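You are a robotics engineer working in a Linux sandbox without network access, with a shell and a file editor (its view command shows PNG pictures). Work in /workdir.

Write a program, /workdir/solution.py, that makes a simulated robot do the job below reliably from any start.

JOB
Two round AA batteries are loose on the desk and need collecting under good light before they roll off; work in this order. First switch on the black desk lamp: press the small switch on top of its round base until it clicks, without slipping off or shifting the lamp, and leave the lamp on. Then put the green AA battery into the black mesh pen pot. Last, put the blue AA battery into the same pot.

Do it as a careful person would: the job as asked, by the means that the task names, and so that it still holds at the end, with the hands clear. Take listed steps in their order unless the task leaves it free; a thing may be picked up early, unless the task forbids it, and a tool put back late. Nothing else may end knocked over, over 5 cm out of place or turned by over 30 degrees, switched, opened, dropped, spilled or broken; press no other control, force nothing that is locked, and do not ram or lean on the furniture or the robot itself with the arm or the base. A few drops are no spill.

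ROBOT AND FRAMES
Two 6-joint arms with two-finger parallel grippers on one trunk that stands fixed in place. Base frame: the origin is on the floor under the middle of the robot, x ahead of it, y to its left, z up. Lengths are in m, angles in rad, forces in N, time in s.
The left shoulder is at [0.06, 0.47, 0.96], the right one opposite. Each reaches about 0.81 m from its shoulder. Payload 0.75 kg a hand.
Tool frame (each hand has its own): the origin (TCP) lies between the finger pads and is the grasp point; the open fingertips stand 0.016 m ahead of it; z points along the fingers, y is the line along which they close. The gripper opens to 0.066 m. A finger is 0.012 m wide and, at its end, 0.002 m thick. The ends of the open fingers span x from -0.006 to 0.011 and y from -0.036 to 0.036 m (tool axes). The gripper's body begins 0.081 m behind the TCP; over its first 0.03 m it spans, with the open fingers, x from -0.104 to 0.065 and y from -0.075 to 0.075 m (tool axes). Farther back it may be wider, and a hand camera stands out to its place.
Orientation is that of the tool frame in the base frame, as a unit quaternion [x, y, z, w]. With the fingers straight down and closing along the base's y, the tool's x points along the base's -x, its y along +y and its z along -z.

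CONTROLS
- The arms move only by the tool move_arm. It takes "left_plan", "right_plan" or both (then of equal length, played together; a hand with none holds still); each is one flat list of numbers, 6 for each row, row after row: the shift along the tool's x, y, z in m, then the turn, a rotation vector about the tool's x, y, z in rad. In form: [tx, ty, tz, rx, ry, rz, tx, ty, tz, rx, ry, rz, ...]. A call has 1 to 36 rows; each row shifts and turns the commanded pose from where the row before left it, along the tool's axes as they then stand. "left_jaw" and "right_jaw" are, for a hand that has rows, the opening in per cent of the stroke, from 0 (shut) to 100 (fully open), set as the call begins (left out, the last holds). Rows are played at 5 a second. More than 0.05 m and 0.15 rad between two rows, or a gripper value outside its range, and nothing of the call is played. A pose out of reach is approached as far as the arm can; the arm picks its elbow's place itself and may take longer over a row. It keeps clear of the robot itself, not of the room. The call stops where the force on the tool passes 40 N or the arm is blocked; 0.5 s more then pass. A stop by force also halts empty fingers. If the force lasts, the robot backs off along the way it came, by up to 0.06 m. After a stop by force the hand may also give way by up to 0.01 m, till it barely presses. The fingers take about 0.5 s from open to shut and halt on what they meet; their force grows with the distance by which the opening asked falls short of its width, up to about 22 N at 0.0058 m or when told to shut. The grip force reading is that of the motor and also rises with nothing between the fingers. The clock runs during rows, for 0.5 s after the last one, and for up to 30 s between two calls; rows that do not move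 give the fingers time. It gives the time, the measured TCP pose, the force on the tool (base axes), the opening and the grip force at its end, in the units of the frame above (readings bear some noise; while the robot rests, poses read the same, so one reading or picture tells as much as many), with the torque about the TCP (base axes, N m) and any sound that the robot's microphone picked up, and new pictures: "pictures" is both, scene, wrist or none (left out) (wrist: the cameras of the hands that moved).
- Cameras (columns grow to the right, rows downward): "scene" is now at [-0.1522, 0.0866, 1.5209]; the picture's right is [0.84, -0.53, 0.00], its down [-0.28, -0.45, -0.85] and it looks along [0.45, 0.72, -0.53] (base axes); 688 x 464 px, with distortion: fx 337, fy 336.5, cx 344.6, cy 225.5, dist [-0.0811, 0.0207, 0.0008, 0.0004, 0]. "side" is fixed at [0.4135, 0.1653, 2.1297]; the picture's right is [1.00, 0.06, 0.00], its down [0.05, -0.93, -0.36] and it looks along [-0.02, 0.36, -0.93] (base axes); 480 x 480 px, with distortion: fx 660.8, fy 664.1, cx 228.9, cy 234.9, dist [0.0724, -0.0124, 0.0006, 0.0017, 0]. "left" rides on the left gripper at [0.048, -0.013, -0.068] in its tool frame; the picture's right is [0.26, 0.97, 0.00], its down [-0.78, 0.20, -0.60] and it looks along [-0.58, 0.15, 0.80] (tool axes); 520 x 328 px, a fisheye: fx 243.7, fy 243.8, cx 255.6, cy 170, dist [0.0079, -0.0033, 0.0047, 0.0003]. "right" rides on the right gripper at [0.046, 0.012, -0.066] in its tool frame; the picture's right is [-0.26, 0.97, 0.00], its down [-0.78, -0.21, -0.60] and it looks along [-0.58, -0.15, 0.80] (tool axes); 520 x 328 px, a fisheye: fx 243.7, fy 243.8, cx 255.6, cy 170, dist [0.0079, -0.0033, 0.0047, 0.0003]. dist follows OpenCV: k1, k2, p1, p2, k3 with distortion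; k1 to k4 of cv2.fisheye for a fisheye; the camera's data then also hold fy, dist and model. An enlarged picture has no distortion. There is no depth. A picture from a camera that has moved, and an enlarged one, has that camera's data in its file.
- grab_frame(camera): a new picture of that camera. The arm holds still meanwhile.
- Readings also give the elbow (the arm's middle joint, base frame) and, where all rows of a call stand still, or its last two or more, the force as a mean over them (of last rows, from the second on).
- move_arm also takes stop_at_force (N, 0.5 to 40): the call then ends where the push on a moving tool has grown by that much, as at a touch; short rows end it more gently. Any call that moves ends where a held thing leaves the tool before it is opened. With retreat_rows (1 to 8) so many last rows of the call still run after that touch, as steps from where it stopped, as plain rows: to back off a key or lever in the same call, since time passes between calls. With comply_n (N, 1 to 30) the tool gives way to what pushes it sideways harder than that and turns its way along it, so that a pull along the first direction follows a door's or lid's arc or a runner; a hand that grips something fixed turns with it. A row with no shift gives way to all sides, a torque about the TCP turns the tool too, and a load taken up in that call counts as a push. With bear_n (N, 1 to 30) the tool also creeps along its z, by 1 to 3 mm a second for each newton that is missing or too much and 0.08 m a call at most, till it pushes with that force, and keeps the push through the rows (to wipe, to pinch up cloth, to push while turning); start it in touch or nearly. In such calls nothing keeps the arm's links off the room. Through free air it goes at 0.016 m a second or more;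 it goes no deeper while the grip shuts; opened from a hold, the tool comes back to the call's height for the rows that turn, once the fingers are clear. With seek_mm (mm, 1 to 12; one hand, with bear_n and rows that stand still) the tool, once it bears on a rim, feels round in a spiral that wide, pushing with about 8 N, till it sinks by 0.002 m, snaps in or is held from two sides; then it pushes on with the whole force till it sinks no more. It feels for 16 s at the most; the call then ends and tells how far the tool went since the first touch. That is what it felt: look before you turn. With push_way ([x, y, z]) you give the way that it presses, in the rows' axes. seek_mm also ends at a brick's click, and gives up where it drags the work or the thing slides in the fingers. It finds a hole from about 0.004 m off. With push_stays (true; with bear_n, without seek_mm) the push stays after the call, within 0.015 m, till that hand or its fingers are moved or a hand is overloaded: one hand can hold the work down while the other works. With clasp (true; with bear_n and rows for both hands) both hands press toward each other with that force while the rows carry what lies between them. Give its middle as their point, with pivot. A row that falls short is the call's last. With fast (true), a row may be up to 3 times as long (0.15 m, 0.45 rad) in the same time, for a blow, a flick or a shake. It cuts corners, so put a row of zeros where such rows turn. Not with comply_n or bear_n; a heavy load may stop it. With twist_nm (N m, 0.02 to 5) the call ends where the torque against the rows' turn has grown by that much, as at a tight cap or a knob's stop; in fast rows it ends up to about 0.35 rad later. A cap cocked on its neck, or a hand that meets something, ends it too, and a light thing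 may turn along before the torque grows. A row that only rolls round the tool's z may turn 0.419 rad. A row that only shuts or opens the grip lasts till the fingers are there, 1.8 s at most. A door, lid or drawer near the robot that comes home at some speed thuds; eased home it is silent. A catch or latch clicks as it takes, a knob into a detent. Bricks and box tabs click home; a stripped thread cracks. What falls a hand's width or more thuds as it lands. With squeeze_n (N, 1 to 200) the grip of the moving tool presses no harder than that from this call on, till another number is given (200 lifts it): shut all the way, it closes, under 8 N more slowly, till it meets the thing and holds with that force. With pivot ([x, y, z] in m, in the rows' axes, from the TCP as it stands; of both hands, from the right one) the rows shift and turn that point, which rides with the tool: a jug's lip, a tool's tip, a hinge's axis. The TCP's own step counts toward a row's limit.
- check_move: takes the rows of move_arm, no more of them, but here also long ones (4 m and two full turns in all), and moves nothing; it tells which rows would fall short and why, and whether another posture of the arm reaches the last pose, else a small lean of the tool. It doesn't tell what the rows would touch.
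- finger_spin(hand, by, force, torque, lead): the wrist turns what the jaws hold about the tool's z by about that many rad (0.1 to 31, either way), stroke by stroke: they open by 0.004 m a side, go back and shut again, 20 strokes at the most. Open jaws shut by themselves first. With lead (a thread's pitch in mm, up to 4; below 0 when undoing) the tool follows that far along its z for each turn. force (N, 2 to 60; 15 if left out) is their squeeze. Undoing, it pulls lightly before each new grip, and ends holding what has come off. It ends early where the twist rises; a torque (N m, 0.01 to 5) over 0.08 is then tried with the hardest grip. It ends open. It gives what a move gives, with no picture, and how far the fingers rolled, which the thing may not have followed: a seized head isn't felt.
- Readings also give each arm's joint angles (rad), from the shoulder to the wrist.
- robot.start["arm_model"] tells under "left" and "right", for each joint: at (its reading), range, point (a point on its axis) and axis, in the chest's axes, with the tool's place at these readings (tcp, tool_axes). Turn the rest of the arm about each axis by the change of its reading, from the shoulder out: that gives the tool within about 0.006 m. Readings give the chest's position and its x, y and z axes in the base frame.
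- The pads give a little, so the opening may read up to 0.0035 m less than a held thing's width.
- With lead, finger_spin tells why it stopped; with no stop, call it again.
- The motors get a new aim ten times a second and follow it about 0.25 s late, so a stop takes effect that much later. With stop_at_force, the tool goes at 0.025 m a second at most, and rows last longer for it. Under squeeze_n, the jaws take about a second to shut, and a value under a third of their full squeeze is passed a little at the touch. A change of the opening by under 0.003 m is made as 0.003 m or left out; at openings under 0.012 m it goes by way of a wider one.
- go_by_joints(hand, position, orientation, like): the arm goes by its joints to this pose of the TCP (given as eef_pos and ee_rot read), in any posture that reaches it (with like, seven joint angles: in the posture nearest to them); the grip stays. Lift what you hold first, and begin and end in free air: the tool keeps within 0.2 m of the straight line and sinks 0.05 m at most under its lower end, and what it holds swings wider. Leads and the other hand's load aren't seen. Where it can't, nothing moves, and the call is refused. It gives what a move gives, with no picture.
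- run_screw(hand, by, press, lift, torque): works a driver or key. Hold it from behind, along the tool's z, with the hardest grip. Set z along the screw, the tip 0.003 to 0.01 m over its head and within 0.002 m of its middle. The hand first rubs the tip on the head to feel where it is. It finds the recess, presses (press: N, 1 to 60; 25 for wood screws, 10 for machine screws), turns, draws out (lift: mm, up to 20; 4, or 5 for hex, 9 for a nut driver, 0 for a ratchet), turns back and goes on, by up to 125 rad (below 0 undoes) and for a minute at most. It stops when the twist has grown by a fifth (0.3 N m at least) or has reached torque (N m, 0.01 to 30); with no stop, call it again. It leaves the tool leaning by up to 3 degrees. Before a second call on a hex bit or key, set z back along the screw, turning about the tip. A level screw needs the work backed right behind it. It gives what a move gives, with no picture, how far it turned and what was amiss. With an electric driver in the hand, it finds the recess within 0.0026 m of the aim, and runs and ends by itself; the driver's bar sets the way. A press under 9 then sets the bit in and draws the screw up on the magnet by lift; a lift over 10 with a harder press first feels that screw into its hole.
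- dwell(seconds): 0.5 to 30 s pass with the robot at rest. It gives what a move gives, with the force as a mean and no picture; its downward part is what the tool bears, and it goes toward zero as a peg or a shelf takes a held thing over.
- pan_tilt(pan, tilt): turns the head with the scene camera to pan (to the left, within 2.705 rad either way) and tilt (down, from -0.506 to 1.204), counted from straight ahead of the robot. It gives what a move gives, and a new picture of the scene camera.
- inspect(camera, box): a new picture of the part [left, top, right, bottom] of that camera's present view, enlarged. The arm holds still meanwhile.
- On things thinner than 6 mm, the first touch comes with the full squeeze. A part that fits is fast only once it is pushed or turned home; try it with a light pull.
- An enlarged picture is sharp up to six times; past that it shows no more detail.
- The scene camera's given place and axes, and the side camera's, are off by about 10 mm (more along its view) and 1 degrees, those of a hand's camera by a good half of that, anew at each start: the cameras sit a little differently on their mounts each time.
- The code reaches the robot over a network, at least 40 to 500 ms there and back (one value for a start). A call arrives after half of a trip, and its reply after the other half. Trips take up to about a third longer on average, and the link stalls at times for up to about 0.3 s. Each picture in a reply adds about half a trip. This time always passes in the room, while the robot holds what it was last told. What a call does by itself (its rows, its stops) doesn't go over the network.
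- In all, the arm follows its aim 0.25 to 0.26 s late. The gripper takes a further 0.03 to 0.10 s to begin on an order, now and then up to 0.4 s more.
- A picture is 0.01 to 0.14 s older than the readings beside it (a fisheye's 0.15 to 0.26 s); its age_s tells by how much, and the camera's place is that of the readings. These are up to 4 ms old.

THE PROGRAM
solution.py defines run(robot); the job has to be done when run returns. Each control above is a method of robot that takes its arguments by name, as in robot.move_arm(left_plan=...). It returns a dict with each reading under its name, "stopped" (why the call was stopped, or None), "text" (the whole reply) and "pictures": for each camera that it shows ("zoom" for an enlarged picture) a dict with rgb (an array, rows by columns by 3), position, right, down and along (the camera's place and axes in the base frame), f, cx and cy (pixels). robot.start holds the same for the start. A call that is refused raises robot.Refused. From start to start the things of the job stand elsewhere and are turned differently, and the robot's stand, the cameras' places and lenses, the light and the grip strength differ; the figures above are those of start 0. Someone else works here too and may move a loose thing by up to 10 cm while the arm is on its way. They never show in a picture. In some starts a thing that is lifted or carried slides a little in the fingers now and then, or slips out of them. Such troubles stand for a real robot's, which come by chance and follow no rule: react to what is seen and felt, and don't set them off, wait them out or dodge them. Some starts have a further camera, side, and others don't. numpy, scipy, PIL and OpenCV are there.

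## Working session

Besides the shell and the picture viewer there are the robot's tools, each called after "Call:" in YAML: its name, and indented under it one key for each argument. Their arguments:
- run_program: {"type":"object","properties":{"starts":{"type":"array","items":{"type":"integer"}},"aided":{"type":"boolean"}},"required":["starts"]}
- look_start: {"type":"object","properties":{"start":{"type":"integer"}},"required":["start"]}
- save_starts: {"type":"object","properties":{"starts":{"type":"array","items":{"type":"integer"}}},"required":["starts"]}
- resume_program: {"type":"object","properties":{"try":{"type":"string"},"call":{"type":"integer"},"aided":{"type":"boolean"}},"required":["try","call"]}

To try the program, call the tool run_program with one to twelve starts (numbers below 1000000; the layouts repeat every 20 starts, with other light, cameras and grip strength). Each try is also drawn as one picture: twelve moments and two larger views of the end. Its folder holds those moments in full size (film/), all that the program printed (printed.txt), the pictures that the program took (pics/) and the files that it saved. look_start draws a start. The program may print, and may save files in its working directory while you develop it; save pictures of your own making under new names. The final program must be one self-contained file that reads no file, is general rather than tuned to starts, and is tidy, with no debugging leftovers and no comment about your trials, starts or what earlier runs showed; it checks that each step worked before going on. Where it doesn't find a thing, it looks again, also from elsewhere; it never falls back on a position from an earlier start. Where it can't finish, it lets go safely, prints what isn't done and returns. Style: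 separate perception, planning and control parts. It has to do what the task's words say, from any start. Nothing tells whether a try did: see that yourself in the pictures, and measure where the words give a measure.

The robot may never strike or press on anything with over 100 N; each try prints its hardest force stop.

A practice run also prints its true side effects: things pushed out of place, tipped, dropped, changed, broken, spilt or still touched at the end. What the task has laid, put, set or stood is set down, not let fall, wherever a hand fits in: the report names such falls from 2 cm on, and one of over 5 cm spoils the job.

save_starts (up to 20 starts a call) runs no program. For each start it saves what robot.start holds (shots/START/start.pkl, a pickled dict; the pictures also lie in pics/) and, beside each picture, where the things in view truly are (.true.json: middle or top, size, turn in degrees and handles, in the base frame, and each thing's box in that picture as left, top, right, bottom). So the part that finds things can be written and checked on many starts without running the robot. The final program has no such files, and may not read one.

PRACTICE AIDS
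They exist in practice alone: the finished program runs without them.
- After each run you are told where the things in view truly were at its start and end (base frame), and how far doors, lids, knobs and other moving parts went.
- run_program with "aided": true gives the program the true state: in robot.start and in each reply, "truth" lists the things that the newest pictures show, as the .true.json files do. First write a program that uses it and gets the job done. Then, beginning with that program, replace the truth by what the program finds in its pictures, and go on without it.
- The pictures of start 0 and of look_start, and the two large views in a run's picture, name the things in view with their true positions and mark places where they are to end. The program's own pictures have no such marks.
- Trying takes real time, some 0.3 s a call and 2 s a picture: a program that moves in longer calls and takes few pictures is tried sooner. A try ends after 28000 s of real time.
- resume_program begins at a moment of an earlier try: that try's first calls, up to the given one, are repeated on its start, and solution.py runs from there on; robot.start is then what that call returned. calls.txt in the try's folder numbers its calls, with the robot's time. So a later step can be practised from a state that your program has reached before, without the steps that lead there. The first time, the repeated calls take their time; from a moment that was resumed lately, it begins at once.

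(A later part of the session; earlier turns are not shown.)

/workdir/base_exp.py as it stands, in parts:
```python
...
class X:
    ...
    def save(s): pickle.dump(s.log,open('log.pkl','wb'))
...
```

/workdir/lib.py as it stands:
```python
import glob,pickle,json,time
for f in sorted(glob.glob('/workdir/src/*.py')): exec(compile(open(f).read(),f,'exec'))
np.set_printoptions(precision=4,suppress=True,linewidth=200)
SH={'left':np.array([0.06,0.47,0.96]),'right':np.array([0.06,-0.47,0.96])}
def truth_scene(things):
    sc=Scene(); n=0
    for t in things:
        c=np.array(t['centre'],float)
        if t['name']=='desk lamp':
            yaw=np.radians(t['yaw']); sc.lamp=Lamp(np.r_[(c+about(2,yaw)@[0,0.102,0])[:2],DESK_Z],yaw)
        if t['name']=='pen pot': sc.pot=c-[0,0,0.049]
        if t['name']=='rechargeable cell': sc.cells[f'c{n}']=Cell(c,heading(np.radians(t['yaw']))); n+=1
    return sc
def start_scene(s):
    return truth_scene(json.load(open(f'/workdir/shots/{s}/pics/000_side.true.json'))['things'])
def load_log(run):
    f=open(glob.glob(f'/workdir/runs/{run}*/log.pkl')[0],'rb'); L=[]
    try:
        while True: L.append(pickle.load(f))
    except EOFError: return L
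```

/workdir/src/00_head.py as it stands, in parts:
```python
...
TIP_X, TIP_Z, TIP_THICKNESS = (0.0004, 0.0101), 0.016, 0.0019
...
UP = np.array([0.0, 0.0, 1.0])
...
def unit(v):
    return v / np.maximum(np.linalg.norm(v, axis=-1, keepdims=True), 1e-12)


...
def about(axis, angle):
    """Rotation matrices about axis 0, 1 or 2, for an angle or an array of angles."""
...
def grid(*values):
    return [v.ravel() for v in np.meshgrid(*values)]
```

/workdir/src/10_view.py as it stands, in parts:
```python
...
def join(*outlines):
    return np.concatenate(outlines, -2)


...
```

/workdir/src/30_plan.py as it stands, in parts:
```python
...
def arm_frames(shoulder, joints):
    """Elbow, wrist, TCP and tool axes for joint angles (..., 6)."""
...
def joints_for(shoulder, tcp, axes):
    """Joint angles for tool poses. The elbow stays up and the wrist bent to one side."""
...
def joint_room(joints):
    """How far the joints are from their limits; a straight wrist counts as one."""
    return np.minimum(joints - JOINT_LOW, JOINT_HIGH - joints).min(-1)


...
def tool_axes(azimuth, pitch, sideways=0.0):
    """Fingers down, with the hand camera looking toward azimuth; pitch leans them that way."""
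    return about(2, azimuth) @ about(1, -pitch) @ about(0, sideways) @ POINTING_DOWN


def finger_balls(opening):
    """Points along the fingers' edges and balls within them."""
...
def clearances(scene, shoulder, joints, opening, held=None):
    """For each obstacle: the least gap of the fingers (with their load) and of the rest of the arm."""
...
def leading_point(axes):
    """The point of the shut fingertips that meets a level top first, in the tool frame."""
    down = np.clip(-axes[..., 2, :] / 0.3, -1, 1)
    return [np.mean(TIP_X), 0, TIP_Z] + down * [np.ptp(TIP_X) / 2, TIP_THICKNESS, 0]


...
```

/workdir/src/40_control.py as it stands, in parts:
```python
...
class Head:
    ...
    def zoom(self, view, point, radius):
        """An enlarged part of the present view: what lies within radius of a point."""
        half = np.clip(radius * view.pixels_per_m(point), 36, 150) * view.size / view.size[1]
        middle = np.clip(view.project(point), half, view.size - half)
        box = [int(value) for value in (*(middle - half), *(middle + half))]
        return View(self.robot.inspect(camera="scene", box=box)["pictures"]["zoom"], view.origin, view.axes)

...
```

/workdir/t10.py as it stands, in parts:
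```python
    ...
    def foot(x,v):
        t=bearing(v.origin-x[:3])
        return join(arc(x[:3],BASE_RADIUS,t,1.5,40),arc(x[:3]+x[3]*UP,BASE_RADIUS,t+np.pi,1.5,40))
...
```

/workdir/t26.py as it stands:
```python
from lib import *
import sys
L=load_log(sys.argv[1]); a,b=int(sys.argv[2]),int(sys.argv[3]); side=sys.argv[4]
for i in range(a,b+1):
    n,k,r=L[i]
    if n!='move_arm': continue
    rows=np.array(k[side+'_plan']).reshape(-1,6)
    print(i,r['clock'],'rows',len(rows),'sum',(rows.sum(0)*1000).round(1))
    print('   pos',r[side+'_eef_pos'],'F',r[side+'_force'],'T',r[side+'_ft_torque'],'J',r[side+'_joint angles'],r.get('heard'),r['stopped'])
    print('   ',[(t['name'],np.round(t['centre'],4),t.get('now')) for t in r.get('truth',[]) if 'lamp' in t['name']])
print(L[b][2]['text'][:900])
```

Call:
run_program:
  starts: [72,69,62]
  aided: true

```text
start 72: the program crashed; ended at 482 s after 306 calls; force stops 1, the hardest at 40 N; side effects: lamp tipped; lamp was pushed out of place; lamp is still touched; picture: runs/019_start72/film.png
truly, at the start (base frame, m): desk lamp switch middle [0.467, -0.177, 0.782], slid to -0.0 (shut 0.0, open 0.002); rechargeable cell middle [0.422, 0.126, 0.767], turned -47.0 degrees; pen pot middle [0.514, 0.036, 0.809], turned 157.0 degrees; rechargeable cell middle [0.3, -0.161, 0.767], turned 123.0 degrees; desk lamp middle [0.42, -0.249, 0.988], turned 0.0 degrees
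truly, at the end (base frame, m): desk lamp switch middle [0.308, -0.144, 0.842], slid to -0.0 (shut 0.0, open 0.002); rechargeable cell middle [0.422, 0.126, 0.767], turned -47.0 degrees; pen pot middle [0.514, 0.036, 0.809], turned 157.0 degrees; rechargeable cell middle [0.259, -0.25, 0.767], turned 169.0 degrees; desk lamp middle [0.247, -0.331, 0.949], turned 10.0 degrees
truly, parts that move: desk lamp switch slides from 0 (shut) to 2 (open) mm: -0 at the start, -0.1 to 2 on the way, -0 at the end; fn key slides from 0 (shut) to 4 (open) mm: -0 at the start, -0 to -0 on the way, -0 at the end; right control key slides from 0 (shut) to 4 (open) mm: -0 at the start, -0 to -0 on the way, -0 at the end; menu key slides from 0 (shut) to 4 (open) mm: -0 at the start, -0 to -0 on the way, -0 at the end; left key slides from 0 (shut) to 4 (open) mm: -0 at the start, -0 to -0 on the way, -0 at the end; down key slides from 0 (shut) to 4 (open) mm: -0 at the start, -0 to -0 on the way, -0 at the end; space key slides from 0 (shut) to 4 (open) mm: -0 at the start, -0 to -0 on the way, -0 at the end; right key slides from 0 (shut) to 4 (open) mm: -0 at the start, -0 to -0 on the way, -0 at the end
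Traceback (most recent call last):
  File "solution.py", line 1451, in run
    _run(Logged(robot))
    ~~~~^^^^^^^^^^^^^^^
  File "solution.py", line 1488, in _run
    job.take_stock()
    ~~~~~~~~~~~~~~^^
  File "solution.py", line 1249, in take_stock
    self.fold_arms()
    ~~~~~~~~~~~~~~^^
  File "solution.py", line 1244, in fold_arms
    arm.fold(self.scene)
    ~~~~~~~~^^^^^^^^^^^^
  File "solution.py", line 1064, in fold
    self.travel(scene, FOLDED)
    ~~~~~~~~~~~^^^^^^^^^^^^^^^
  File "solution.py", line 1039, in travel
    self.follow(plan_path(scene, self.shoulder, self.joints, goal, self.opening, self.held), BRISK, rest=3)
    ~~~~~~~~~~~^^^^^^^^^^^^^^^^^^^^^^^^^^^^^^^^^^^^^^^^^^^^^^^^^^^^^^^^^^^^^^^^^^^^^^^^^^^^^^^^^^^^^^^^^^^^
  File "solution.py", line 1012, in follow
    self.play(aims, rest)
    ~~~~~~~~~^^^^^^^^^^^^
  File "solution.py", line 998, in play
    raise Trouble(f"the {self.side} arm was stopped: {reply['stopped'] or 'out of reach'}")
<run_path>.Trouble: the right arm was stopped: stopped in row 20 (right hand): the force on the tool passed its limit at 40 N (the readings are from after the stop); the commanded pose is now the measured one

start 69: the program ran to its end; ended at 493 s after 306 calls; force stops 1, the hardest at 40 N; side effects: none; picture: runs/019_start69/film.png
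truly, at the start (base frame, m): desk lamp switch middle [0.467, -0.227, 0.782], slid to -0.0 (shut 0.0, open 0.002); rechargeable cell middle [0.258, -0.002, 0.767], turned 153.0 degrees; pen pot middle [0.488, 0.041, 0.809], turned -140.0 degrees; rechargeable cell middle [0.326, 0.043, 0.767], turned -148.0 degrees; desk lamp middle [0.42, -0.299, 0.988], turned 0.0 degrees; notebook middle [0.56, 0.19, 0.766], turned -2.0 degrees; sponge middle [0.55, 0.34, 0.776]; water bowl middle [0.66, 0.003, 0.786], turned -90.0 degrees
truly, at the end (base frame, m): desk lamp switch middle [0.467, -0.229, 0.782], slid to -0.0 (shut 0.0, open 0.002); rechargeable cell middle [0.258, -0.002, 0.767], turned 153.0 degrees; pen pot middle [0.488, 0.041, 0.809], turned -140.0 degrees; rechargeable cell middle [0.326, 0.043, 0.767], turned -148.0 degrees
truly, parts that move: desk lamp switch slides from 0 (shut) to 2 (open) mm: -0 at the start, -0 to 2 on the way, -0 at the end; menu key slides from 0 (shut) to 4 (open) mm: -0 at the start, -0 to -0 on the way, -0 at the end; fn key slides from 0 (shut) to 4 (open) mm: -0 at the start, -0 to -0 on the way, -0 at the end; right control key slides from 0 (shut) to 4 (open) mm: -0 at the start, -0 to -0 on the way, -0 at the end; space key slides from 0 (shut) to 4 (open) mm: -0 at the start, -0 to -0 on the way, -0 at the end; left key slides from 0 (shut) to 4 (open) mm: -0 at the start, -0 to -0 on the way, -0 at the end; down key slides from 0 (shut) to 4 (open) mm: -0 at the start, -0 to -0 on the way, -0 at the end; right key slides from 0 (shut) to 4 (open) mm: -0 at the start, -0 to -0 on the way, -0 at the end
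Done variant 0.24 [ 0.43  0.48  2.25  2.69  0.48 -1.52] y down [-0.13  0.75 -0.64]
Done  opening 0.0 ['2:8', '2:9', '2:7', '3:14', '2:11', '3:3', '1:4', '3:10'] [[0.42, -0.299, 0.988]]
Done  opening 0.004 ['1:7', '1:5', '2:17', '0', '2:9', '2:10', '1:8', '2:25'] [[0.42, -0.299, 0.988]]
Done variant 0.52 [0.35 0.54 2.24 2.42 0.67 1.34] y down [ 0.41 -0.71 -0.57]
Done  opening 0.0 ['2:10', '1:6', '1:9', '2:3', '2:10', '2:9', '2:9', '2:10'] [[0.42, -0.299, 0.988]]
Done  opening 0.004 ['2:7', '1:3', '2:8', '2:3', '1:1', '2:6', '2:12', 'STOP'] [[0.421, -0.301, 0.988]]

start 62: the program ran to its end; ended at 484 s after 287 calls; force stops 0; side effects: none; picture: runs/019_start62/film.png
truly, at the start (base frame, m): desk lamp switch middle [0.517, -0.177, 0.782], slid to -0.0 (shut 0.0, open 0.002); rechargeable cell middle [0.351, 0.192, 0.767], turned -62.0 degrees; pen pot middle [0.507, 0.075, 0.809], turned -5.0 degrees; rechargeable cell middle [0.284, -0.05, 0.767], turned -129.0 degrees; desk lamp middle [0.47, -0.249, 0.988], turned 0.0 degrees; notebook middle [0.61, 0.24, 0.766], turned -2.0 degrees
truly, at the end (base frame, m): desk lamp switch middle [0.517, -0.177, 0.782], slid to -0.0 (shut 0.0, open 0.002); rechargeable cell middle [0.351, 0.192, 0.767], turned -62.0 degrees; pen pot middle [0.507, 0.075, 0.809], turned -5.0 degrees; rechargeable cell middle [0.284, -0.05, 0.767], turned -129.0 degrees
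truly, parts that move: desk lamp switch slides from 0 (shut) to 2 (open) mm: -0 at the start, -0 to 2 on the way, -0 at the end; right control key slides from 0 (shut) to 4 (open) mm: -0 at the start, -0 to -0 on the way, -0 at the end; fn key slides from 0 (shut) to 4 (open) mm: -0 at the start, -0 to -0 on the way, -0 at the end; menu key slides from 0 (shut) to 4 (open) mm: -0 at the start, -0 to -0 on the way, -0 at the end; left key slides from 0 (shut) to 4 (open) mm: -0 at the start, -0 to -0 on the way, -0 at the end; down key slides from 0 (shut) to 4 (open) mm: -0 at the start, -0 to -0 on the way, -0 at the end; right key slides from 0 (shut) to 4 (open) mm: -0 at the start, -0 to -0 on the way, -0 at the end; space key slides from 0 (shut) to 4 (open) mm: -0 at the start, -0 to -0 on the way, -0 at the end
Done variant 0.24 [0.43 0.63 1.98 2.36 0.52 1.49] y down [ 0.41 -0.71 -0.57]
Done  opening 0.0 ['1:7', '1:27', '1:1', '1:3', '1:12', '1:6', '1:6', '1:5'] [[0.47, -0.249, 0.988]]
Done  opening 0.004 ['1:3', '1:5', '1:6', '1:9', '1:6', '1:24', '1:2', '1:6'] [[0.47, -0.249, 0.988]]
Done variant 0.52 [0.4  0.64 1.95 2.17 0.55 1.6 ] y down [ 0.41 -0.71 -0.57]
Done  opening 0.0 ['1:4', '2:12', '1:11', '2:18', '2:13', '1:3', '1:1', '0'] [[0.47, -0.249, 0.988]]
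Done  opening 0.004 ['2:7', '1:9', '2:2', '1:27', '2:12', '0', '2:6', '1:5'] [[0.47, -0.249, 0.988]]
```

```bash
cd /workdir && grep -E "Done|APPROACH|travel|SURVEY|button|offsets" runs/019_start72/debug.txt | cut -c1-200; tail -8 runs/019_start72/debug.txt | cut -c1-200; python3 t26.py 019_start72 302 306 right | cut -c1-250 | head -16
```

```text
SURVEY 21 Lamp(foot=array([ 0.4186, -0.1489,  0.7599]), yaw=np.float64(0.017453292519943295)) [0.5127 0.0344 0.76  ] {'green': Cell(middle=array([0.421 , 0.125 , 0.7671]), axis=array([-0.6757,  0.7372
APPROACH the lamp's switch right [0.51 0.53 2.13 2.46 0.44 1.79] 0.0 0.04
      travel 23 [-1.3  0.2 -3.4] bias [ -7.  -4.  -5. -31.   1.  33.]
    button [ 16.3 -14.2   0.4] 0.91
      offsets [ 0.9  0.1  0.8 -2.5  2.1  0. ] tcp moved [-13.    9.5  -1.8]
    button [ 0.4  1.1 -4. ] 0.88
      offsets [ 1.  -0.4  1.  -3.   1.7  0.3] tcp moved [-0.3 -0.1  2.9]
    button [ 1.  -0.8  1.1] 0.67
      offsets [ 1.1 -0.4  0.9 -3.3  1.4 -0.1] tcp moved [-1.1  0.6 -0.8]
Done variant 0.24 [0.51 0.53 2.13 2.47 0.45 1.79] y down [ 0.13 -0.75 -0.64]
Done  opening 0.0 ['2:3', '0', '2:9', '1:9', '2:3', '2:6', '2:5', '2:14'] [[0.42, -0.251, 0.988]]
Done  opening 0.004 ['1:4', '1:3', '1:0', '1:12', '0', '1:10', '0', '0'] [[0.42, -0.251, 0.988]]
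      travel 143 [-1.3  0.1 -2.7] bias [ -5.   3. -10.   3.  -2.  -3.]
SURVEY 153 Lamp(foot=array([ 0.4183, -0.1502,  0.7599]), yaw=np.float64(0.008726646259971648)) [0.5126 0.0344 0.76  ] {'green': Cell(middle=array([0.4212, 0.125 , 0.7671]), axis=array([-0.6773,  0.735
APPROACH the lamp's switch right [0.49 0.55 2.17 2.56 0.58 1.32] 0.0 0.034
      travel 155 [-0.8 -1.  -4.4] bias [ 1. -7. -1. -0. -3.  3.]
    button [-0.9 -0.7  2.3] 0.91
      offsets [ 1.2 -0.3  0.8 -3.2  1.2 -0.1] tcp moved [ 0.5 -0.1 -1. ]
    button [ 0.1  1.3 -3.1] 0.86
      offsets [ 1.1 -0.7  0.9 -3.4  1.  -0.1] tcp moved [-0.1 -0.4  2. ]
    button [-0.6  0.2  0.2] 0.4
Done variant 0.52 [0.49 0.55 2.16 2.56 0.59 1.33] y down [ 0.41 -0.71 -0.57]
Done  opening 0.0 ['0', '0', '0', '0', '0', '0', '0', '0'] [[0.42, -0.251, 0.988]]
Done  opening 0.004 ['0', '3:1', '0', '9:8', '9:10', '9:5', '9:15', '9:15'] [[0.417, -0.237, 0.988]]
      slide 288 [ -9.   -4.  -17.7] bias [  3. -36.  -4.  18.   9. -10.] [6.9, 4.5, -22.0] 
      slide 289 [ 8.2 -5.4 10.3] bias [ 15. -16.  -5.   2.   8.   6.] [-11.6, -12.3, 5.1] 
      slide 290 [4.8 1.9 6.7] bias [17. -8. -5.  3.  9.  7.] [-6.9, -9.3, 6.6] 
      slide 291 [4.5 2.1 6.2] bias [17. -2.  4.  3.  9. 11.] [4.3, -2.3, 5.8] 
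      slide 292 [-2.3  6.3  2. ] bias [17. -2.  4.  3.  9. 11.] [7.2, 3.6, 3.1] 
Done  opening 0.004 ['0', '3:1', '0', '9:8', '9:10', '9:5', '9:15', '9:15'] [[0.417, -0.237, 0.988]]
      slide 304 [ -5.8  -3.  -13.1] bias [  7. -26.  -2.  -4.   2.  10.] [9.9, 6.3, -19.3] 
      slide 305 [ 0.4 -3.2 -1.7] bias [ 13. -29.  -3.   2.   2.   2.] [12.6, 2.4, -15.3] click
302 471.3 rows 1 sum [ 17.2 -27.3  -3.4  90.   49.8   2.8]
   pos [0.468, -0.1923, 0.7953] F [6.9, 4.5, 5.2] T [-0.32, 0.25, -0.06] J [0.49, 0.564, 0.0, 2.15, 2.634, 0.576, 1.319] None None
    [('desk lamp switch', array([ 0.474, -0.172,  0.782]), 0.0002), ('desk lamp', array([ 0.417, -0.237,  0.988]), None)]
304 473.5 rows 7 sum [ 17.3 -29.6 -17.4  27.7  21.4  -1.9]
   pos [0.4621, -0.1948, 0.8037] F [9.9, 6.3, -19.3] T [0.28, -0.13, 0.0] J [0.49, 0.52, 0.0, 2.169, 2.59, 0.534, 1.382] None None
    [('desk lamp switch', array([ 0.468, -0.175,  0.789]), -0.0), ('desk lamp', array([ 0.408, -0.262,  0.985]), None)]
305 476.5 rows 12 sum [  8.4   8.5 -87.7  -0.6   0.4  -2.8]
   pos [0.423, -0.2593, 0.8529] F [12.6, 2.4, -15.3] T [0.13, 0.07, 0.23] J [0.349, 0.248, 0.0, 2.417, 2.361, 0.553, 1.517] click None
    [('desk lamp switch', array([ 0.46 , -0.202,  0.818]), -0.0), ('desk lamp', array([ 0.361, -0.372,  0.923]), None)]
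306 481.5 rows 36 sum [ -149.2  -418.8  -117.   1799.9 -1384.4 -1805.3]
   pos [0.1394, -0.1965, 1.0537] F [-6.0, -4.6, -8.8] T [1.06, 0.97, 0.64] J [0.572, -0.223, 0.0, 2.784, 1.93, 1.573, 1.611] None stopped in row 20 (right hand): the force on the tool passed its limit at 40 N (the readings are from after the stop); t
    [('desk lamp switch', array([ 0.308, -0.144,  0.843]), -0.0), ('desk lamp', array([ 0.247, -0.331,  0.95 ]), None)]
clock: 481.5
left_eef_pos: [0.2099, 0.4676, 1.2417]
left_ee_rot: [0.003, 0.986, 0.003, 0.169]
left_force: [-0.3, -0.3, 1.0]
```

View /workdir/runs/019_start72/film.png

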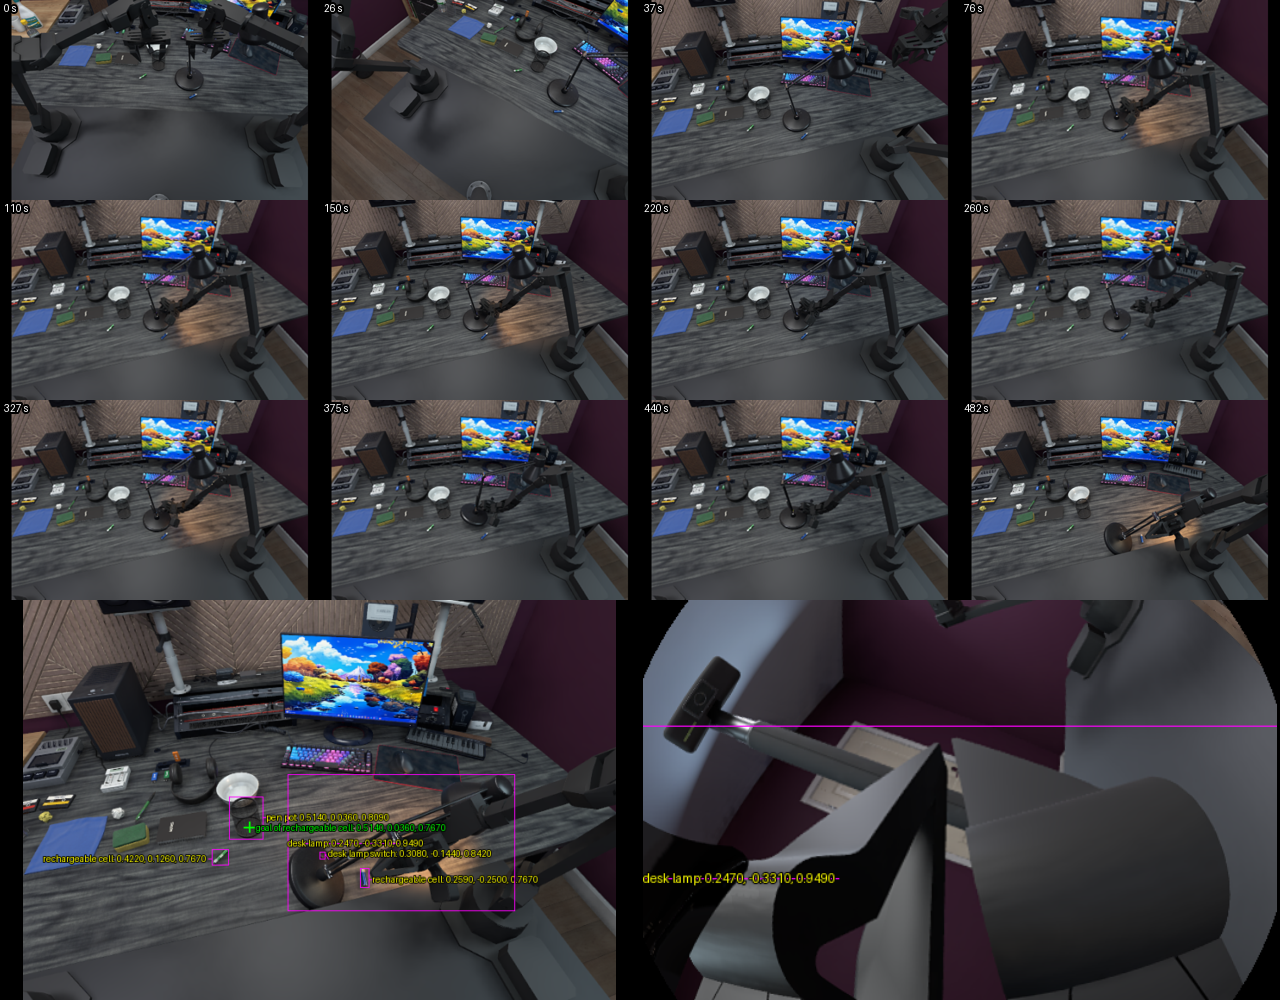

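```bash
cd /workdir && python3 - <<'E'
from lib import *
L=load_log('019_start72')
for i in list(range(160,172))+list(range(196,240)):
    n,k,r=L[i]
    if n!='move_arm': print(i,n); continue
    rows=np.array(k['right_plan']).reshape(-1,6)
    print(i,r['clock'],len(rows),k.get('right_jaw',''),r['right_eef_pos'],r['right_force'],r['right_grip_width'],r['right_grasp_force'],r.get('heard') or '',[(t['centre'],t.get('now')) for t in r.get('truth',[]) if 'switch' in t['name']])
E
```

```text
160 inspect
161 inspect
162 grab_frame
163 267.9 12  [0.4642, -0.1978, 0.8185] [-10.0, -6.2, 4.5] 0.0 24.3  [([0.466, -0.179, 0.782], -0.0)]
164 grab_frame
165 269.8 5  [0.4697, -0.1982, 0.8054] [-7.7, -3.4, 7.1] 0.0 24.2  [([0.466, -0.179, 0.782], -0.0)]
166 grab_frame
167 272.3 8  [0.4735, -0.2002, 0.7949] [-6.2, -3.4, 9.2] 0.0 23.9 click [([0.466, -0.179, 0.781], 0.0008)]
168 273.9 5  [0.4733, -0.2007, 0.8006] [9.6, 3.6, -12.7] 0.0 23.9  [([0.466, -0.179, 0.782], -0.0)]
169 275.7 6  [0.4719, -0.2011, 0.8237] [9.1, 3.7, -12.3] 0.0 24.1  [([0.466, -0.179, 0.782], -0.0)]
170 277.1 4 0.0 [0.4716, -0.2011, 0.8239] [9.3, 4.7, -9.9] 0.0 24.6  [([0.466, -0.179, 0.782], -0.0)]
171 278.7 5  [0.4708, -0.1992, 0.8075] [-7.3, -4.6, 8.3] 0.0 24.1  [([0.466, -0.179, 0.782], -0.0)]
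196 325.0 6  [0.4697, -0.2005, 0.823] [8.1, 4.0, -12.5] 0.0 24.5  [([0.466, -0.179, 0.782], -0.0)]
197 326.6 5  [0.4723, -0.1992, 0.8075] [-7.3, -4.9, 7.0] 0.0 23.5  [([0.466, -0.179, 0.782], -0.0)]
198 329.0 9  [0.4718, -0.1989, 0.7937] [-8.7, -5.4, 10.6] 0.0 24.2 click [([0.466, -0.179, 0.78], 0.0017)]
199 330.6 5  [0.471, -0.1984, 0.8001] [9.0, 3.8, -12.6] 0.0 24.1  [([0.466, -0.179, 0.782], -0.0)]
200 332.5 6  [0.469, -0.1994, 0.8233] [8.4, 5.2, -11.5] 0.0 24.0  [([0.466, -0.179, 0.782], -0.0)]
201 334.1 5  [0.4732, -0.1995, 0.8072] [-6.5, -3.4, 7.2] 0.0 24.4  [([0.466, -0.179, 0.782], -0.0)]
202 336.5 9  [0.4725, -0.1995, 0.7946] [-5.2, -3.5, 9.2] 0.0 23.6 click [([0.466, -0.179, 0.781], 0.0009)]
203 grab_frame
204 338.3 5  [0.4719, -0.1995, 0.8007] [7.5, 4.2, -12.3] 0.0 24.1  [([0.466, -0.179, 0.782], -0.0)]
205 340.2 6  [0.4696, -0.1999, 0.823] [9.2, 4.8, -11.3] 0.0 24.0  [([0.466, -0.179, 0.782], -0.0)]
206 341.8 4 6.0606060606060606 [0.4693, -0.201, 0.8231] [8.5, 2.9, -11.9] 0.004 0.1  [([0.466, -0.179, 0.782], -0.0)]
207 343.4 5  [0.4724, -0.1984, 0.8089] [-6.8, -5.4, 7.0] 0.004 0.0  [([0.466, -0.179, 0.782], -0.0)]
208 345.9 9  [0.4716, -0.1976, 0.7953] [-10.0, -8.7, 12.0] 0.004 0.5 click [([0.466, -0.179, 0.78], 0.002)]
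209 347.5 5  [0.4713, -0.1979, 0.7982] [14.0, 6.6, -18.2] 0.004 0.9  [([0.466, -0.179, 0.782], -0.0)]
210 349.3 6  [0.4669, -0.2045, 0.8162] [12.1, 4.3, -18.2] 0.0048 2.9  [([0.463, -0.186, 0.798], -0.0)]
211 351.1 5  [0.4674, -0.1974, 0.8058] [-11.1, -10.4, 2.6] 0.0056 4.0  [([0.463, -0.179, 0.789], -0.0)]
212 352.6 4  [0.4701, -0.1974, 0.8062] [-13.3, -8.3, 2.8] 0.0052 3.5  [([0.465, -0.178, 0.789], -0.0)]
213 354.8 8  [0.4721, -0.1955, 0.7975] [-11.8, -7.4, 6.7] 0.0044 1.9  [([0.467, -0.176, 0.782], -0.0)]
214 355.8 2  [0.4722, -0.1956, 0.7973] [-11.4, -7.0, 7.9] 0.0044 1.2  [([0.467, -0.176, 0.782], -0.0)]
215 356.8 2  [0.4723, -0.1957, 0.7967] [-9.1, -6.1, 5.6] 0.004 0.1  [([0.467, -0.176, 0.781], 0.0006)]
216 357.9 2  [0.4723, -0.1958, 0.7963] [-8.6, -2.6, 4.4] 0.0036 0.1 click [([0.467, -0.176, 0.781], 0.0009)]
217 358.7 1  [0.4724, -0.1955, 0.7967] [-10.1, -5.7, 5.2] 0.0044 1.1  [([0.467, -0.176, 0.781], 0.0007)]
218 360.3 5  [0.4722, -0.1964, 0.8001] [8.7, 4.5, -22.7] 0.0048 3.1  [([0.467, -0.177, 0.784], -0.0)]
219 362.2 6  [0.4755, -0.2016, 0.8333] [6.1, 1.8, -11.2] 0.004 0.0  [([0.472, -0.187, 0.803], -0.0)]
220 364.0 6  [0.476, -0.1933, 0.8199] [-6.7, -4.9, 7.6] 0.004 0.1  [([0.473, -0.185, 0.801], -0.0)]
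221 365.6 5  [0.4702, -0.1973, 0.8058] [0.7, 0.7, 5.0] 0.004 0.1  [([0.477, -0.177, 0.785], -0.0)]
222 367.8 8  [0.4715, -0.1962, 0.7953] [-8.3, -3.1, 9.1] 0.0036 0.1 click [([0.477, -0.176, 0.78], 0.0014)]
223 369.4 5  [0.4702, -0.1964, 0.7963] [11.3, 8.7, -18.3] 0.004 0.4  [([0.477, -0.177, 0.782], -0.0)]
224 371.3 6  [0.4669, -0.2048, 0.8146] [6.0, -0.5, -16.4] 0.0052 2.8  [([0.474, -0.185, 0.798], -0.0001)]
225 372.9 5  [0.4747, -0.1999, 0.8159] [-14.3, -12.3, 8.3] 0.0048 2.3  [([0.481, -0.178, 0.8], -0.0)]
226 374.5 5  [0.4755, -0.197, 0.8127] [-8.1, -8.7, 8.4] 0.004 1.1  [([0.482, -0.175, 0.797], -0.0)]
227 375.9 4  [0.4752, -0.1966, 0.8122] [5.4, -2.1, 5.1] 0.0036 0.0  [([0.481, -0.175, 0.797], -0.0)]
228 378.6 10  [0.4688, -0.1927, 0.7951] [6.3, 3.8, 4.3] 0.0036 0.1  [([0.475, -0.172, 0.782], 0.0002)]
229 379.6 2  [0.4687, -0.1927, 0.795] [9.3, 6.5, 5.5] 0.0032 0.1  [([0.475, -0.172, 0.781], 0.0004)]
230 380.6 2  [0.4687, -0.1929, 0.7947] [5.4, 4.6, 5.3] 0.0032 0.0  [([0.474, -0.172, 0.781], 0.0005)]
231 381.6 2  [0.4688, -0.1929, 0.7942] [8.5, 5.3, 8.5] 0.0024 0.1  [([0.474, -0.172, 0.781], 0.0005)]
232 382.7 2  [0.4688, -0.193, 0.7941] [8.7, 5.1, 7.6] 0.0024 0.1  [([0.474, -0.172, 0.781], 0.0006)]
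233 383.7 2  [0.4686, -0.1932, 0.7939] [9.7, 7.8, 8.7] 0.0016 0.1  [([0.474, -0.172, 0.781], 0.0006)]
234 384.7 2  [0.4685, -0.1931, 0.7939] [9.2, 6.7, 10.7] 0.0016 0.1  [([0.474, -0.172, 0.781], 0.0006)]
235 385.7 2  [0.4685, -0.1931, 0.7938] [11.2, 7.4, 14.0] 0.0016 0.1  [([0.474, -0.172, 0.781], 0.0006)]
236 386.8 2  [0.4684, -0.1934, 0.7937] [12.7, 9.6, 12.8] 0.0012 0.1  [([0.474, -0.172, 0.781], 0.0006)]
237 387.8 2  [0.4683, -0.1935, 0.7936] [14.0, 11.8, 11.9] 0.0008 0.2  [([0.474, -0.172, 0.781], 0.0006)]
238 388.6 1  [0.4685, -0.1926, 0.7947] [3.2, 3.4, 8.3] 0.0036 0.0  [([0.474, -0.172, 0.781], 0.0005)]
239 390.2 5  [0.4679, -0.1935, 0.7962] [14.3, 8.8, -17.9] 0.004 0.3  [([0.474, -0.173, 0.782], -0.0)]
```

```bash
cd /workdir && cat > solution.py <<'E'
import numpy as np
def run(robot):
    r=robot.start
    print(r['right_eef_pos'],r['right_grip_width'],r['right_force'])
    robot.grab_frame(camera='right')
    robot.inspect(camera='right',box=[170,60,380,200])
    p=robot.grab_frame(camera='scene')['pictures']['scene']
    d=np.array([0.466,-0.18,0.79])-p['position']
    u=p['cx']+p['f']*(d@p['right'])/(d@p['along']); v=p['cy']+p['f']*(d@p['down'])/(d@p['along'])
    robot.inspect(camera='scene',box=[int(u-40),int(v-27),int(u+40),int(v+27)])
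E
```

```text
(no output)
```

Call:
resume_program:
  try: "019_start72"
  call: 210

```text
start 72: the program ran to its end; ended at 350 s after 4 calls; force stops 0; side effects: lamp was pushed out of place; lamp switch is still touched; lamp is still touched; picture: runs/020_start72/film.png
truly, at the start (base frame, m): desk lamp switch middle [0.467, -0.177, 0.782], slid to -0.0 (shut 0.0, open 0.002); rechargeable cell middle [0.422, 0.126, 0.767], turned -47.0 degrees; pen pot middle [0.514, 0.036, 0.809], turned 157.0 degrees; rechargeable cell middle [0.3, -0.161, 0.767], turned 123.0 degrees; desk lamp middle [0.42, -0.249, 0.988], turned 0.0 degrees
truly, at the end (base frame, m): desk lamp switch middle [0.463, -0.186, 0.798], slid to -0.0 (shut 0.0, open 0.002); rechargeable cell middle [0.422, 0.126, 0.767], turned -47.0 degrees; pen pot middle [0.514, 0.036, 0.809], turned 157.0 degrees; rechargeable cell middle [0.3, -0.161, 0.767], turned 123.0 degrees; desk lamp middle [0.408, -0.309, 0.976], turned 1.0 degrees; space key middle [0.728, -0.273, 0.784], slid to -0.0 (shut 0.0, open 0.004); fn key middle [0.7, -0.342, 0.784], slid to -0.0 (shut 0.0, open 0.004); right control key middle [0.693, -0.36, 0.784], slid to -0.0 (shut 0.0, open 0.004); opt key middle [0.75, -0.216, 0.784], slid to -0.0 (shut 0.0, open 0.004); left key middle [0.685, -0.382, 0.784], slid to -0.0 (shut 0.0, open 0.004); alt key middle [0.759, -0.194, 0.784], slid to -0.0 (shut 0.0, open 0.004); down key middle [0.678, -0.4, 0.784], slid to -0.0 (shut 0.0, open 0.004); sys key middle [0.768, -0.171, 0.784], slid to -0.0 (shut 0.0, open 0.004); water bowl middle [0.66, 0.053, 0.786], turned -90.0 degrees; right shift key middle [0.707, -0.378, 0.784], slid to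 -0.0 (shut 0.0, open 0.004); right key middle [0.671, -0.417, 0.784], slid to -0.0 (shut 0.0, open 0.004)
truly, parts that move: desk lamp switch slides from 0 (shut) to 2 (open) mm: -0 at the start, -0 to 2 on the way, -0 at the end; fn key slides from 0 (shut) to 4 (open) mm: -0 at the start, -0 to -0 on the way, -0 at the end; right control key slides from 0 (shut) to 4 (open) mm: -0 at the start, -0 to -0 on the way, -0 at the end; menu key slides from 0 (shut) to 4 (open) mm: -0 at the start, -0 to -0 on the way, -0 at the end; left key slides from 0 (shut) to 4 (open) mm: -0 at the start, -0 to -0 on the way, -0 at the end; down key slides from 0 (shut) to 4 (open) mm: -0 at the start, -0 to -0 on the way, -0 at the end; space key slides from 0 (shut) to 4 (open) mm: -0 at the start, -0 to -0 on the way, -0 at the end; right key slides from 0 (shut) to 4 (open) mm: -0 at the start, -0 to -0 on the way, -0 at the end
[0.4671, -0.2044, 0.8163] 0.0048 [12.2, 3.9, -18.3]
```

```bash
cd /workdir && ls runs/020_start72/pics | tail -12; python3 -c "
from PIL import Image
import numpy as np,glob
fs=sorted(glob.glob('runs/020_start72/pics/*zoom.png'))[-2:]
W=Image.new('RGB',(1500,560))
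for i,f in enumerate(fs):
    im=Image.open(f).convert('RGB'); im=im.resize((750,int(750*im.size[1]/im.size[0])))
    a=np.array(im)/255.
    W.paste(Image.fromarray((255*a**0.6).astype('uint8')),(i*750,0))
W.save('t.png')"
```

```text
247_right.json
247_right.png
248_zoom.json
248_zoom.png
249_scene.json
249_scene.png
250_zoom.json
250_zoom.png
```

View /workdir/t.png

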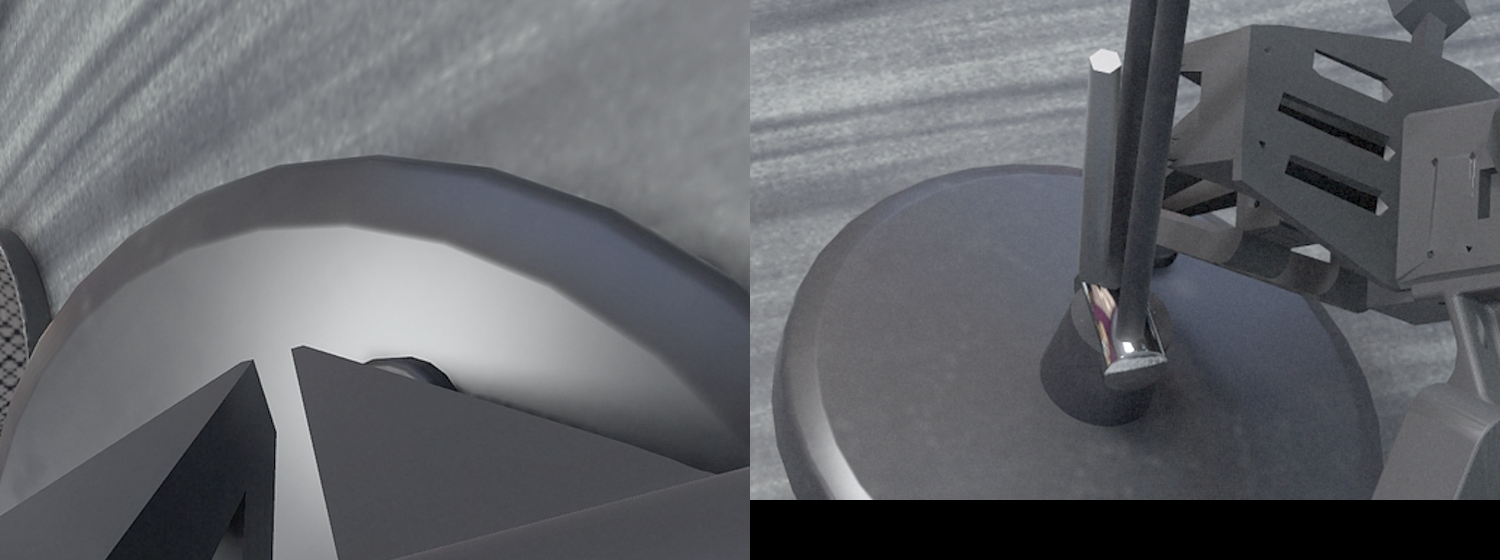

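```bash
cd /workdir && cat > t30.py <<'E'
from lib import *
def flank(axes):
    # least slope (deg) of the finger's flanks over the level, near the tip
    b=finger_balls(0.0); b=b[b[:,3]==0][:,:3]; b=b[np.abs(b[:,2]-(TIP_Z-0.016))<1e-6]
    tip=leading_point(axes)
    d=np.einsum('nij,nkj->nki',axes,b[None]-tip[:,None])
    return np.degrees(np.arcsin(unit(d)[...,2])).min(1)
seen=set()
for s in range(20):
    sc=start_scene(s); key=tuple(sc.lamp.foot.round(2))
    if key in seen: continue
    seen.add(key); side='left' if s==0 else 'right'; out=[]
    for ln in range(0,56,5):
        az,roll=map(np.radians,grid(range(0,360,5),range(-180,180,10)))
        axes=tool_axes(az,np.radians(ln))@about(2,roll)
        tcp=sc.lamp.button-np.einsum('nij,nj->ni',axes,leading_point(axes))
        q=joints_for(SH[side],tcp[:,None]+np.array([0,0.027])[:,None]*UP,axes[:,None]); ok=joint_room(q).min(1)>0
        if not ok.any(): out.append('  -  '); continue
        C=clearances(sc,SH[side],q[ok],0.0)
        G={n:(b if n in('desk','foot') else np.minimum(f,b)).min(1) for n,(f,b) in C.items()}
        g=np.min(list(G.values()),0); i=g.argmax(); w=min(G,key=lambda n:G[n][i])
        out.append(f"{ln}:{g[i]*1000:.0f}{w[:2]}/{np.degrees(az[ok][i]):.0f},{np.degrees(roll[ok][i]):.0f}/f{flank(axes[ok])[i]:.0f}")
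    print(s,key[:2],' '.join(out))
E
python3 t30.py
```

```text
0 (np.float64(0.58), np.float64(0.58))   -   5:-12st/75,-150/f47 10:-1st/80,140/f44 15:7st/80,150/f42 20:10st/95,-100/f38 25:15st/90,170/f38 30:17st/90,170/f33 35:23st/90,-180/f31 40:27st/95,-90/f23 45:29st/90,80/f18 50:23st/90,-110/f12 55:22st/90,-120/f6
1 (np.float64(0.47), np.float64(-0.15)) 0:3st/85,-180/f50 5:10st/115,-150/f47 10:16st/180,-90/f45 15:13sh/60,-90/f42 20:14st/40,-100/f38 25:16st/45,-90/f35 30:20sh/45,-90/f31 35:17sh/50,-80/f28 40:20st/50,-70/f23 45:27st/50,-90/f19 50:27st/55,-100/f12 55:23de/65,-70/f10
6 (np.float64(0.42), np.float64(-0.1)) 0:2st/90,-180/f50 5:9st/70,170/f48 10:10st/55,-100/f44 15:13sh/50,-100/f41 20:12st/45,-100/f38 25:14st/45,-90/f35 30:18st/40,-90/f31 35:12st/25,-90/f27 40:9st/20,-100/f21 45:18sh/55,-80/f18 50:25fo/50,-100/f12 55:23de/55,-130/f6
7 (np.float64(0.42), np.float64(-0.15)) 0:-4st/95,-180/f50 5:4st/120,-150/f47 10:10st/70,-90/f45 15:12st/50,-100/f41 20:14st/40,-100/f38 25:15sh/45,-90/f35 30:12sh/45,-10/f39 35:8st/15,-100/f25 40:10st/20,-100/f21 45:19sh/50,-80/f18 50:25sh/45,80/f14 55:23de/50,-130/f6
9 (np.float64(0.42), np.float64(-0.2)) 0:-10st/95,-180/f50 5:-2st/115,-160/f47 10:7st/50,160/f45 15:15st/60,-90/f42 20:14sh/55,-90/f39 25:16st/45,-90/f35 30:14st/45,-10/f39 35:15sh/50,-70/f28 40:15sh/50,-90/f23 45:26sh/40,70/f19 50:26sh/45,80/f14 55:23de/50,-130/f6
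16 (np.float64(0.42), np.float64(-0.05)) 0:6st/350,-180/f50 5:6sh/40,-120/f47 10:7st/35,-120/f44 15:9st/35,-110/f41 20:9sh/40,-100/f38 25:13st/35,-100/f34 30:14st/35,-90/f31 35:20st/35,-90/f27 40:13st/25,-100/f21 45:17st/25,-100/f17 50:22sh/55,-80/f14 55:23fo/60,-60/f10
```

```bash
cd /workdir && cat > t31.py <<'E'
from lib import *
L=load_log('019_start72'); off=np.radians([1.1,-0.7,0.9,-3.4,1.0,-0.1]); S=SH['right']
def pose(r):
    q=joints_for(S,np.array(r['right_eef_pos']),Rotation.from_quat(r['right_ee_rot']).as_matrix())+off
    return arm_frames(S,q)[2:]
shift=np.array([0.4183,-0.1502,0.76])-np.array([0.42,-0.251+0.102,0.76])
for i in (165,167,198,202,207,208,209,210,211,213,216,217,218,222,223,224,228,237,239):
    r=L[i][2]; p,A=pose(r); b=[t for t in r['truth'] if 'switch' in t['name']][0]
    print(i,((np.array(b['centre'])+shift-p)@A*1000).round(1),r['right_grip_width'],b['now'])
print(b)
E
python3 t31.py; python3 - <<'E'
import sys; sys.path.insert(0,'/workdir')
from PIL import Image
import numpy as np
W=Image.new('RGB',(1500,700))
a=Image.open('/workdir/start0/pics/000_left.png').convert('RGB'); 
a=np.array(a.resize((1040,656),Image.BICUBIC))/255.
W.paste(Image.fromarray((255*a**0.6).astype('uint8')),(0,0)); W.crop((0,0,1040,656)).save('/workdir/t.png')
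E
```

```text
165 [-5.9 14.3 23.6] 0.0 -0.0
167 [-6.2  6.3 17.3] 0.0 0.0008
198 [-4.2  7.2 17.3] 0.0 0.0017
202 [-5.   6.7 17.2] 0.0 0.0009
207 [-10.   16.1  24.3] 0.004 -0.0
208 [-4.3  9.  17.6] 0.004 0.002
209 [-4.6  9.3 18.5] 0.004 -0.0
210 [-3.8 10.  20.3] 0.0048 -0.0
211 [-3.6  9.7 19.2] 0.0056 -0.0
213 [-4.1  8.8 18.5] 0.0044 -0.0
216 [-4.4  8.3 18.5] 0.0036 0.0009
217 [-4.5  8.8 18.4] 0.0044 0.0007
218 [-4.5  8.9 18.8] 0.0048 -0.0
222 [ 4.7  8.7 24.4] 0.0036 0.0014
223 [ 6.9  8.1 24.1] 0.004 -0.0
224 [ 5.7  8.4 25.9] 0.0052 -0.0001
228 [ 6.1  7.1 23.9] 0.0036 0.0002
237 [ 5.4  5.5 23.9] 0.0008 0.0006
239 [ 5.6  7.4 24.4] 0.004 -0.0
{'name': 'desk lamp switch', 'centre': [0.474, -0.173, 0.782], 'handles': [[0.474, -0.173, 0.785]], 'moves': 'slides', 'axis': [0.0, 0.0, -1.0], 'now': -0.0, 'shut_open': [0.0, 0.002]}
```

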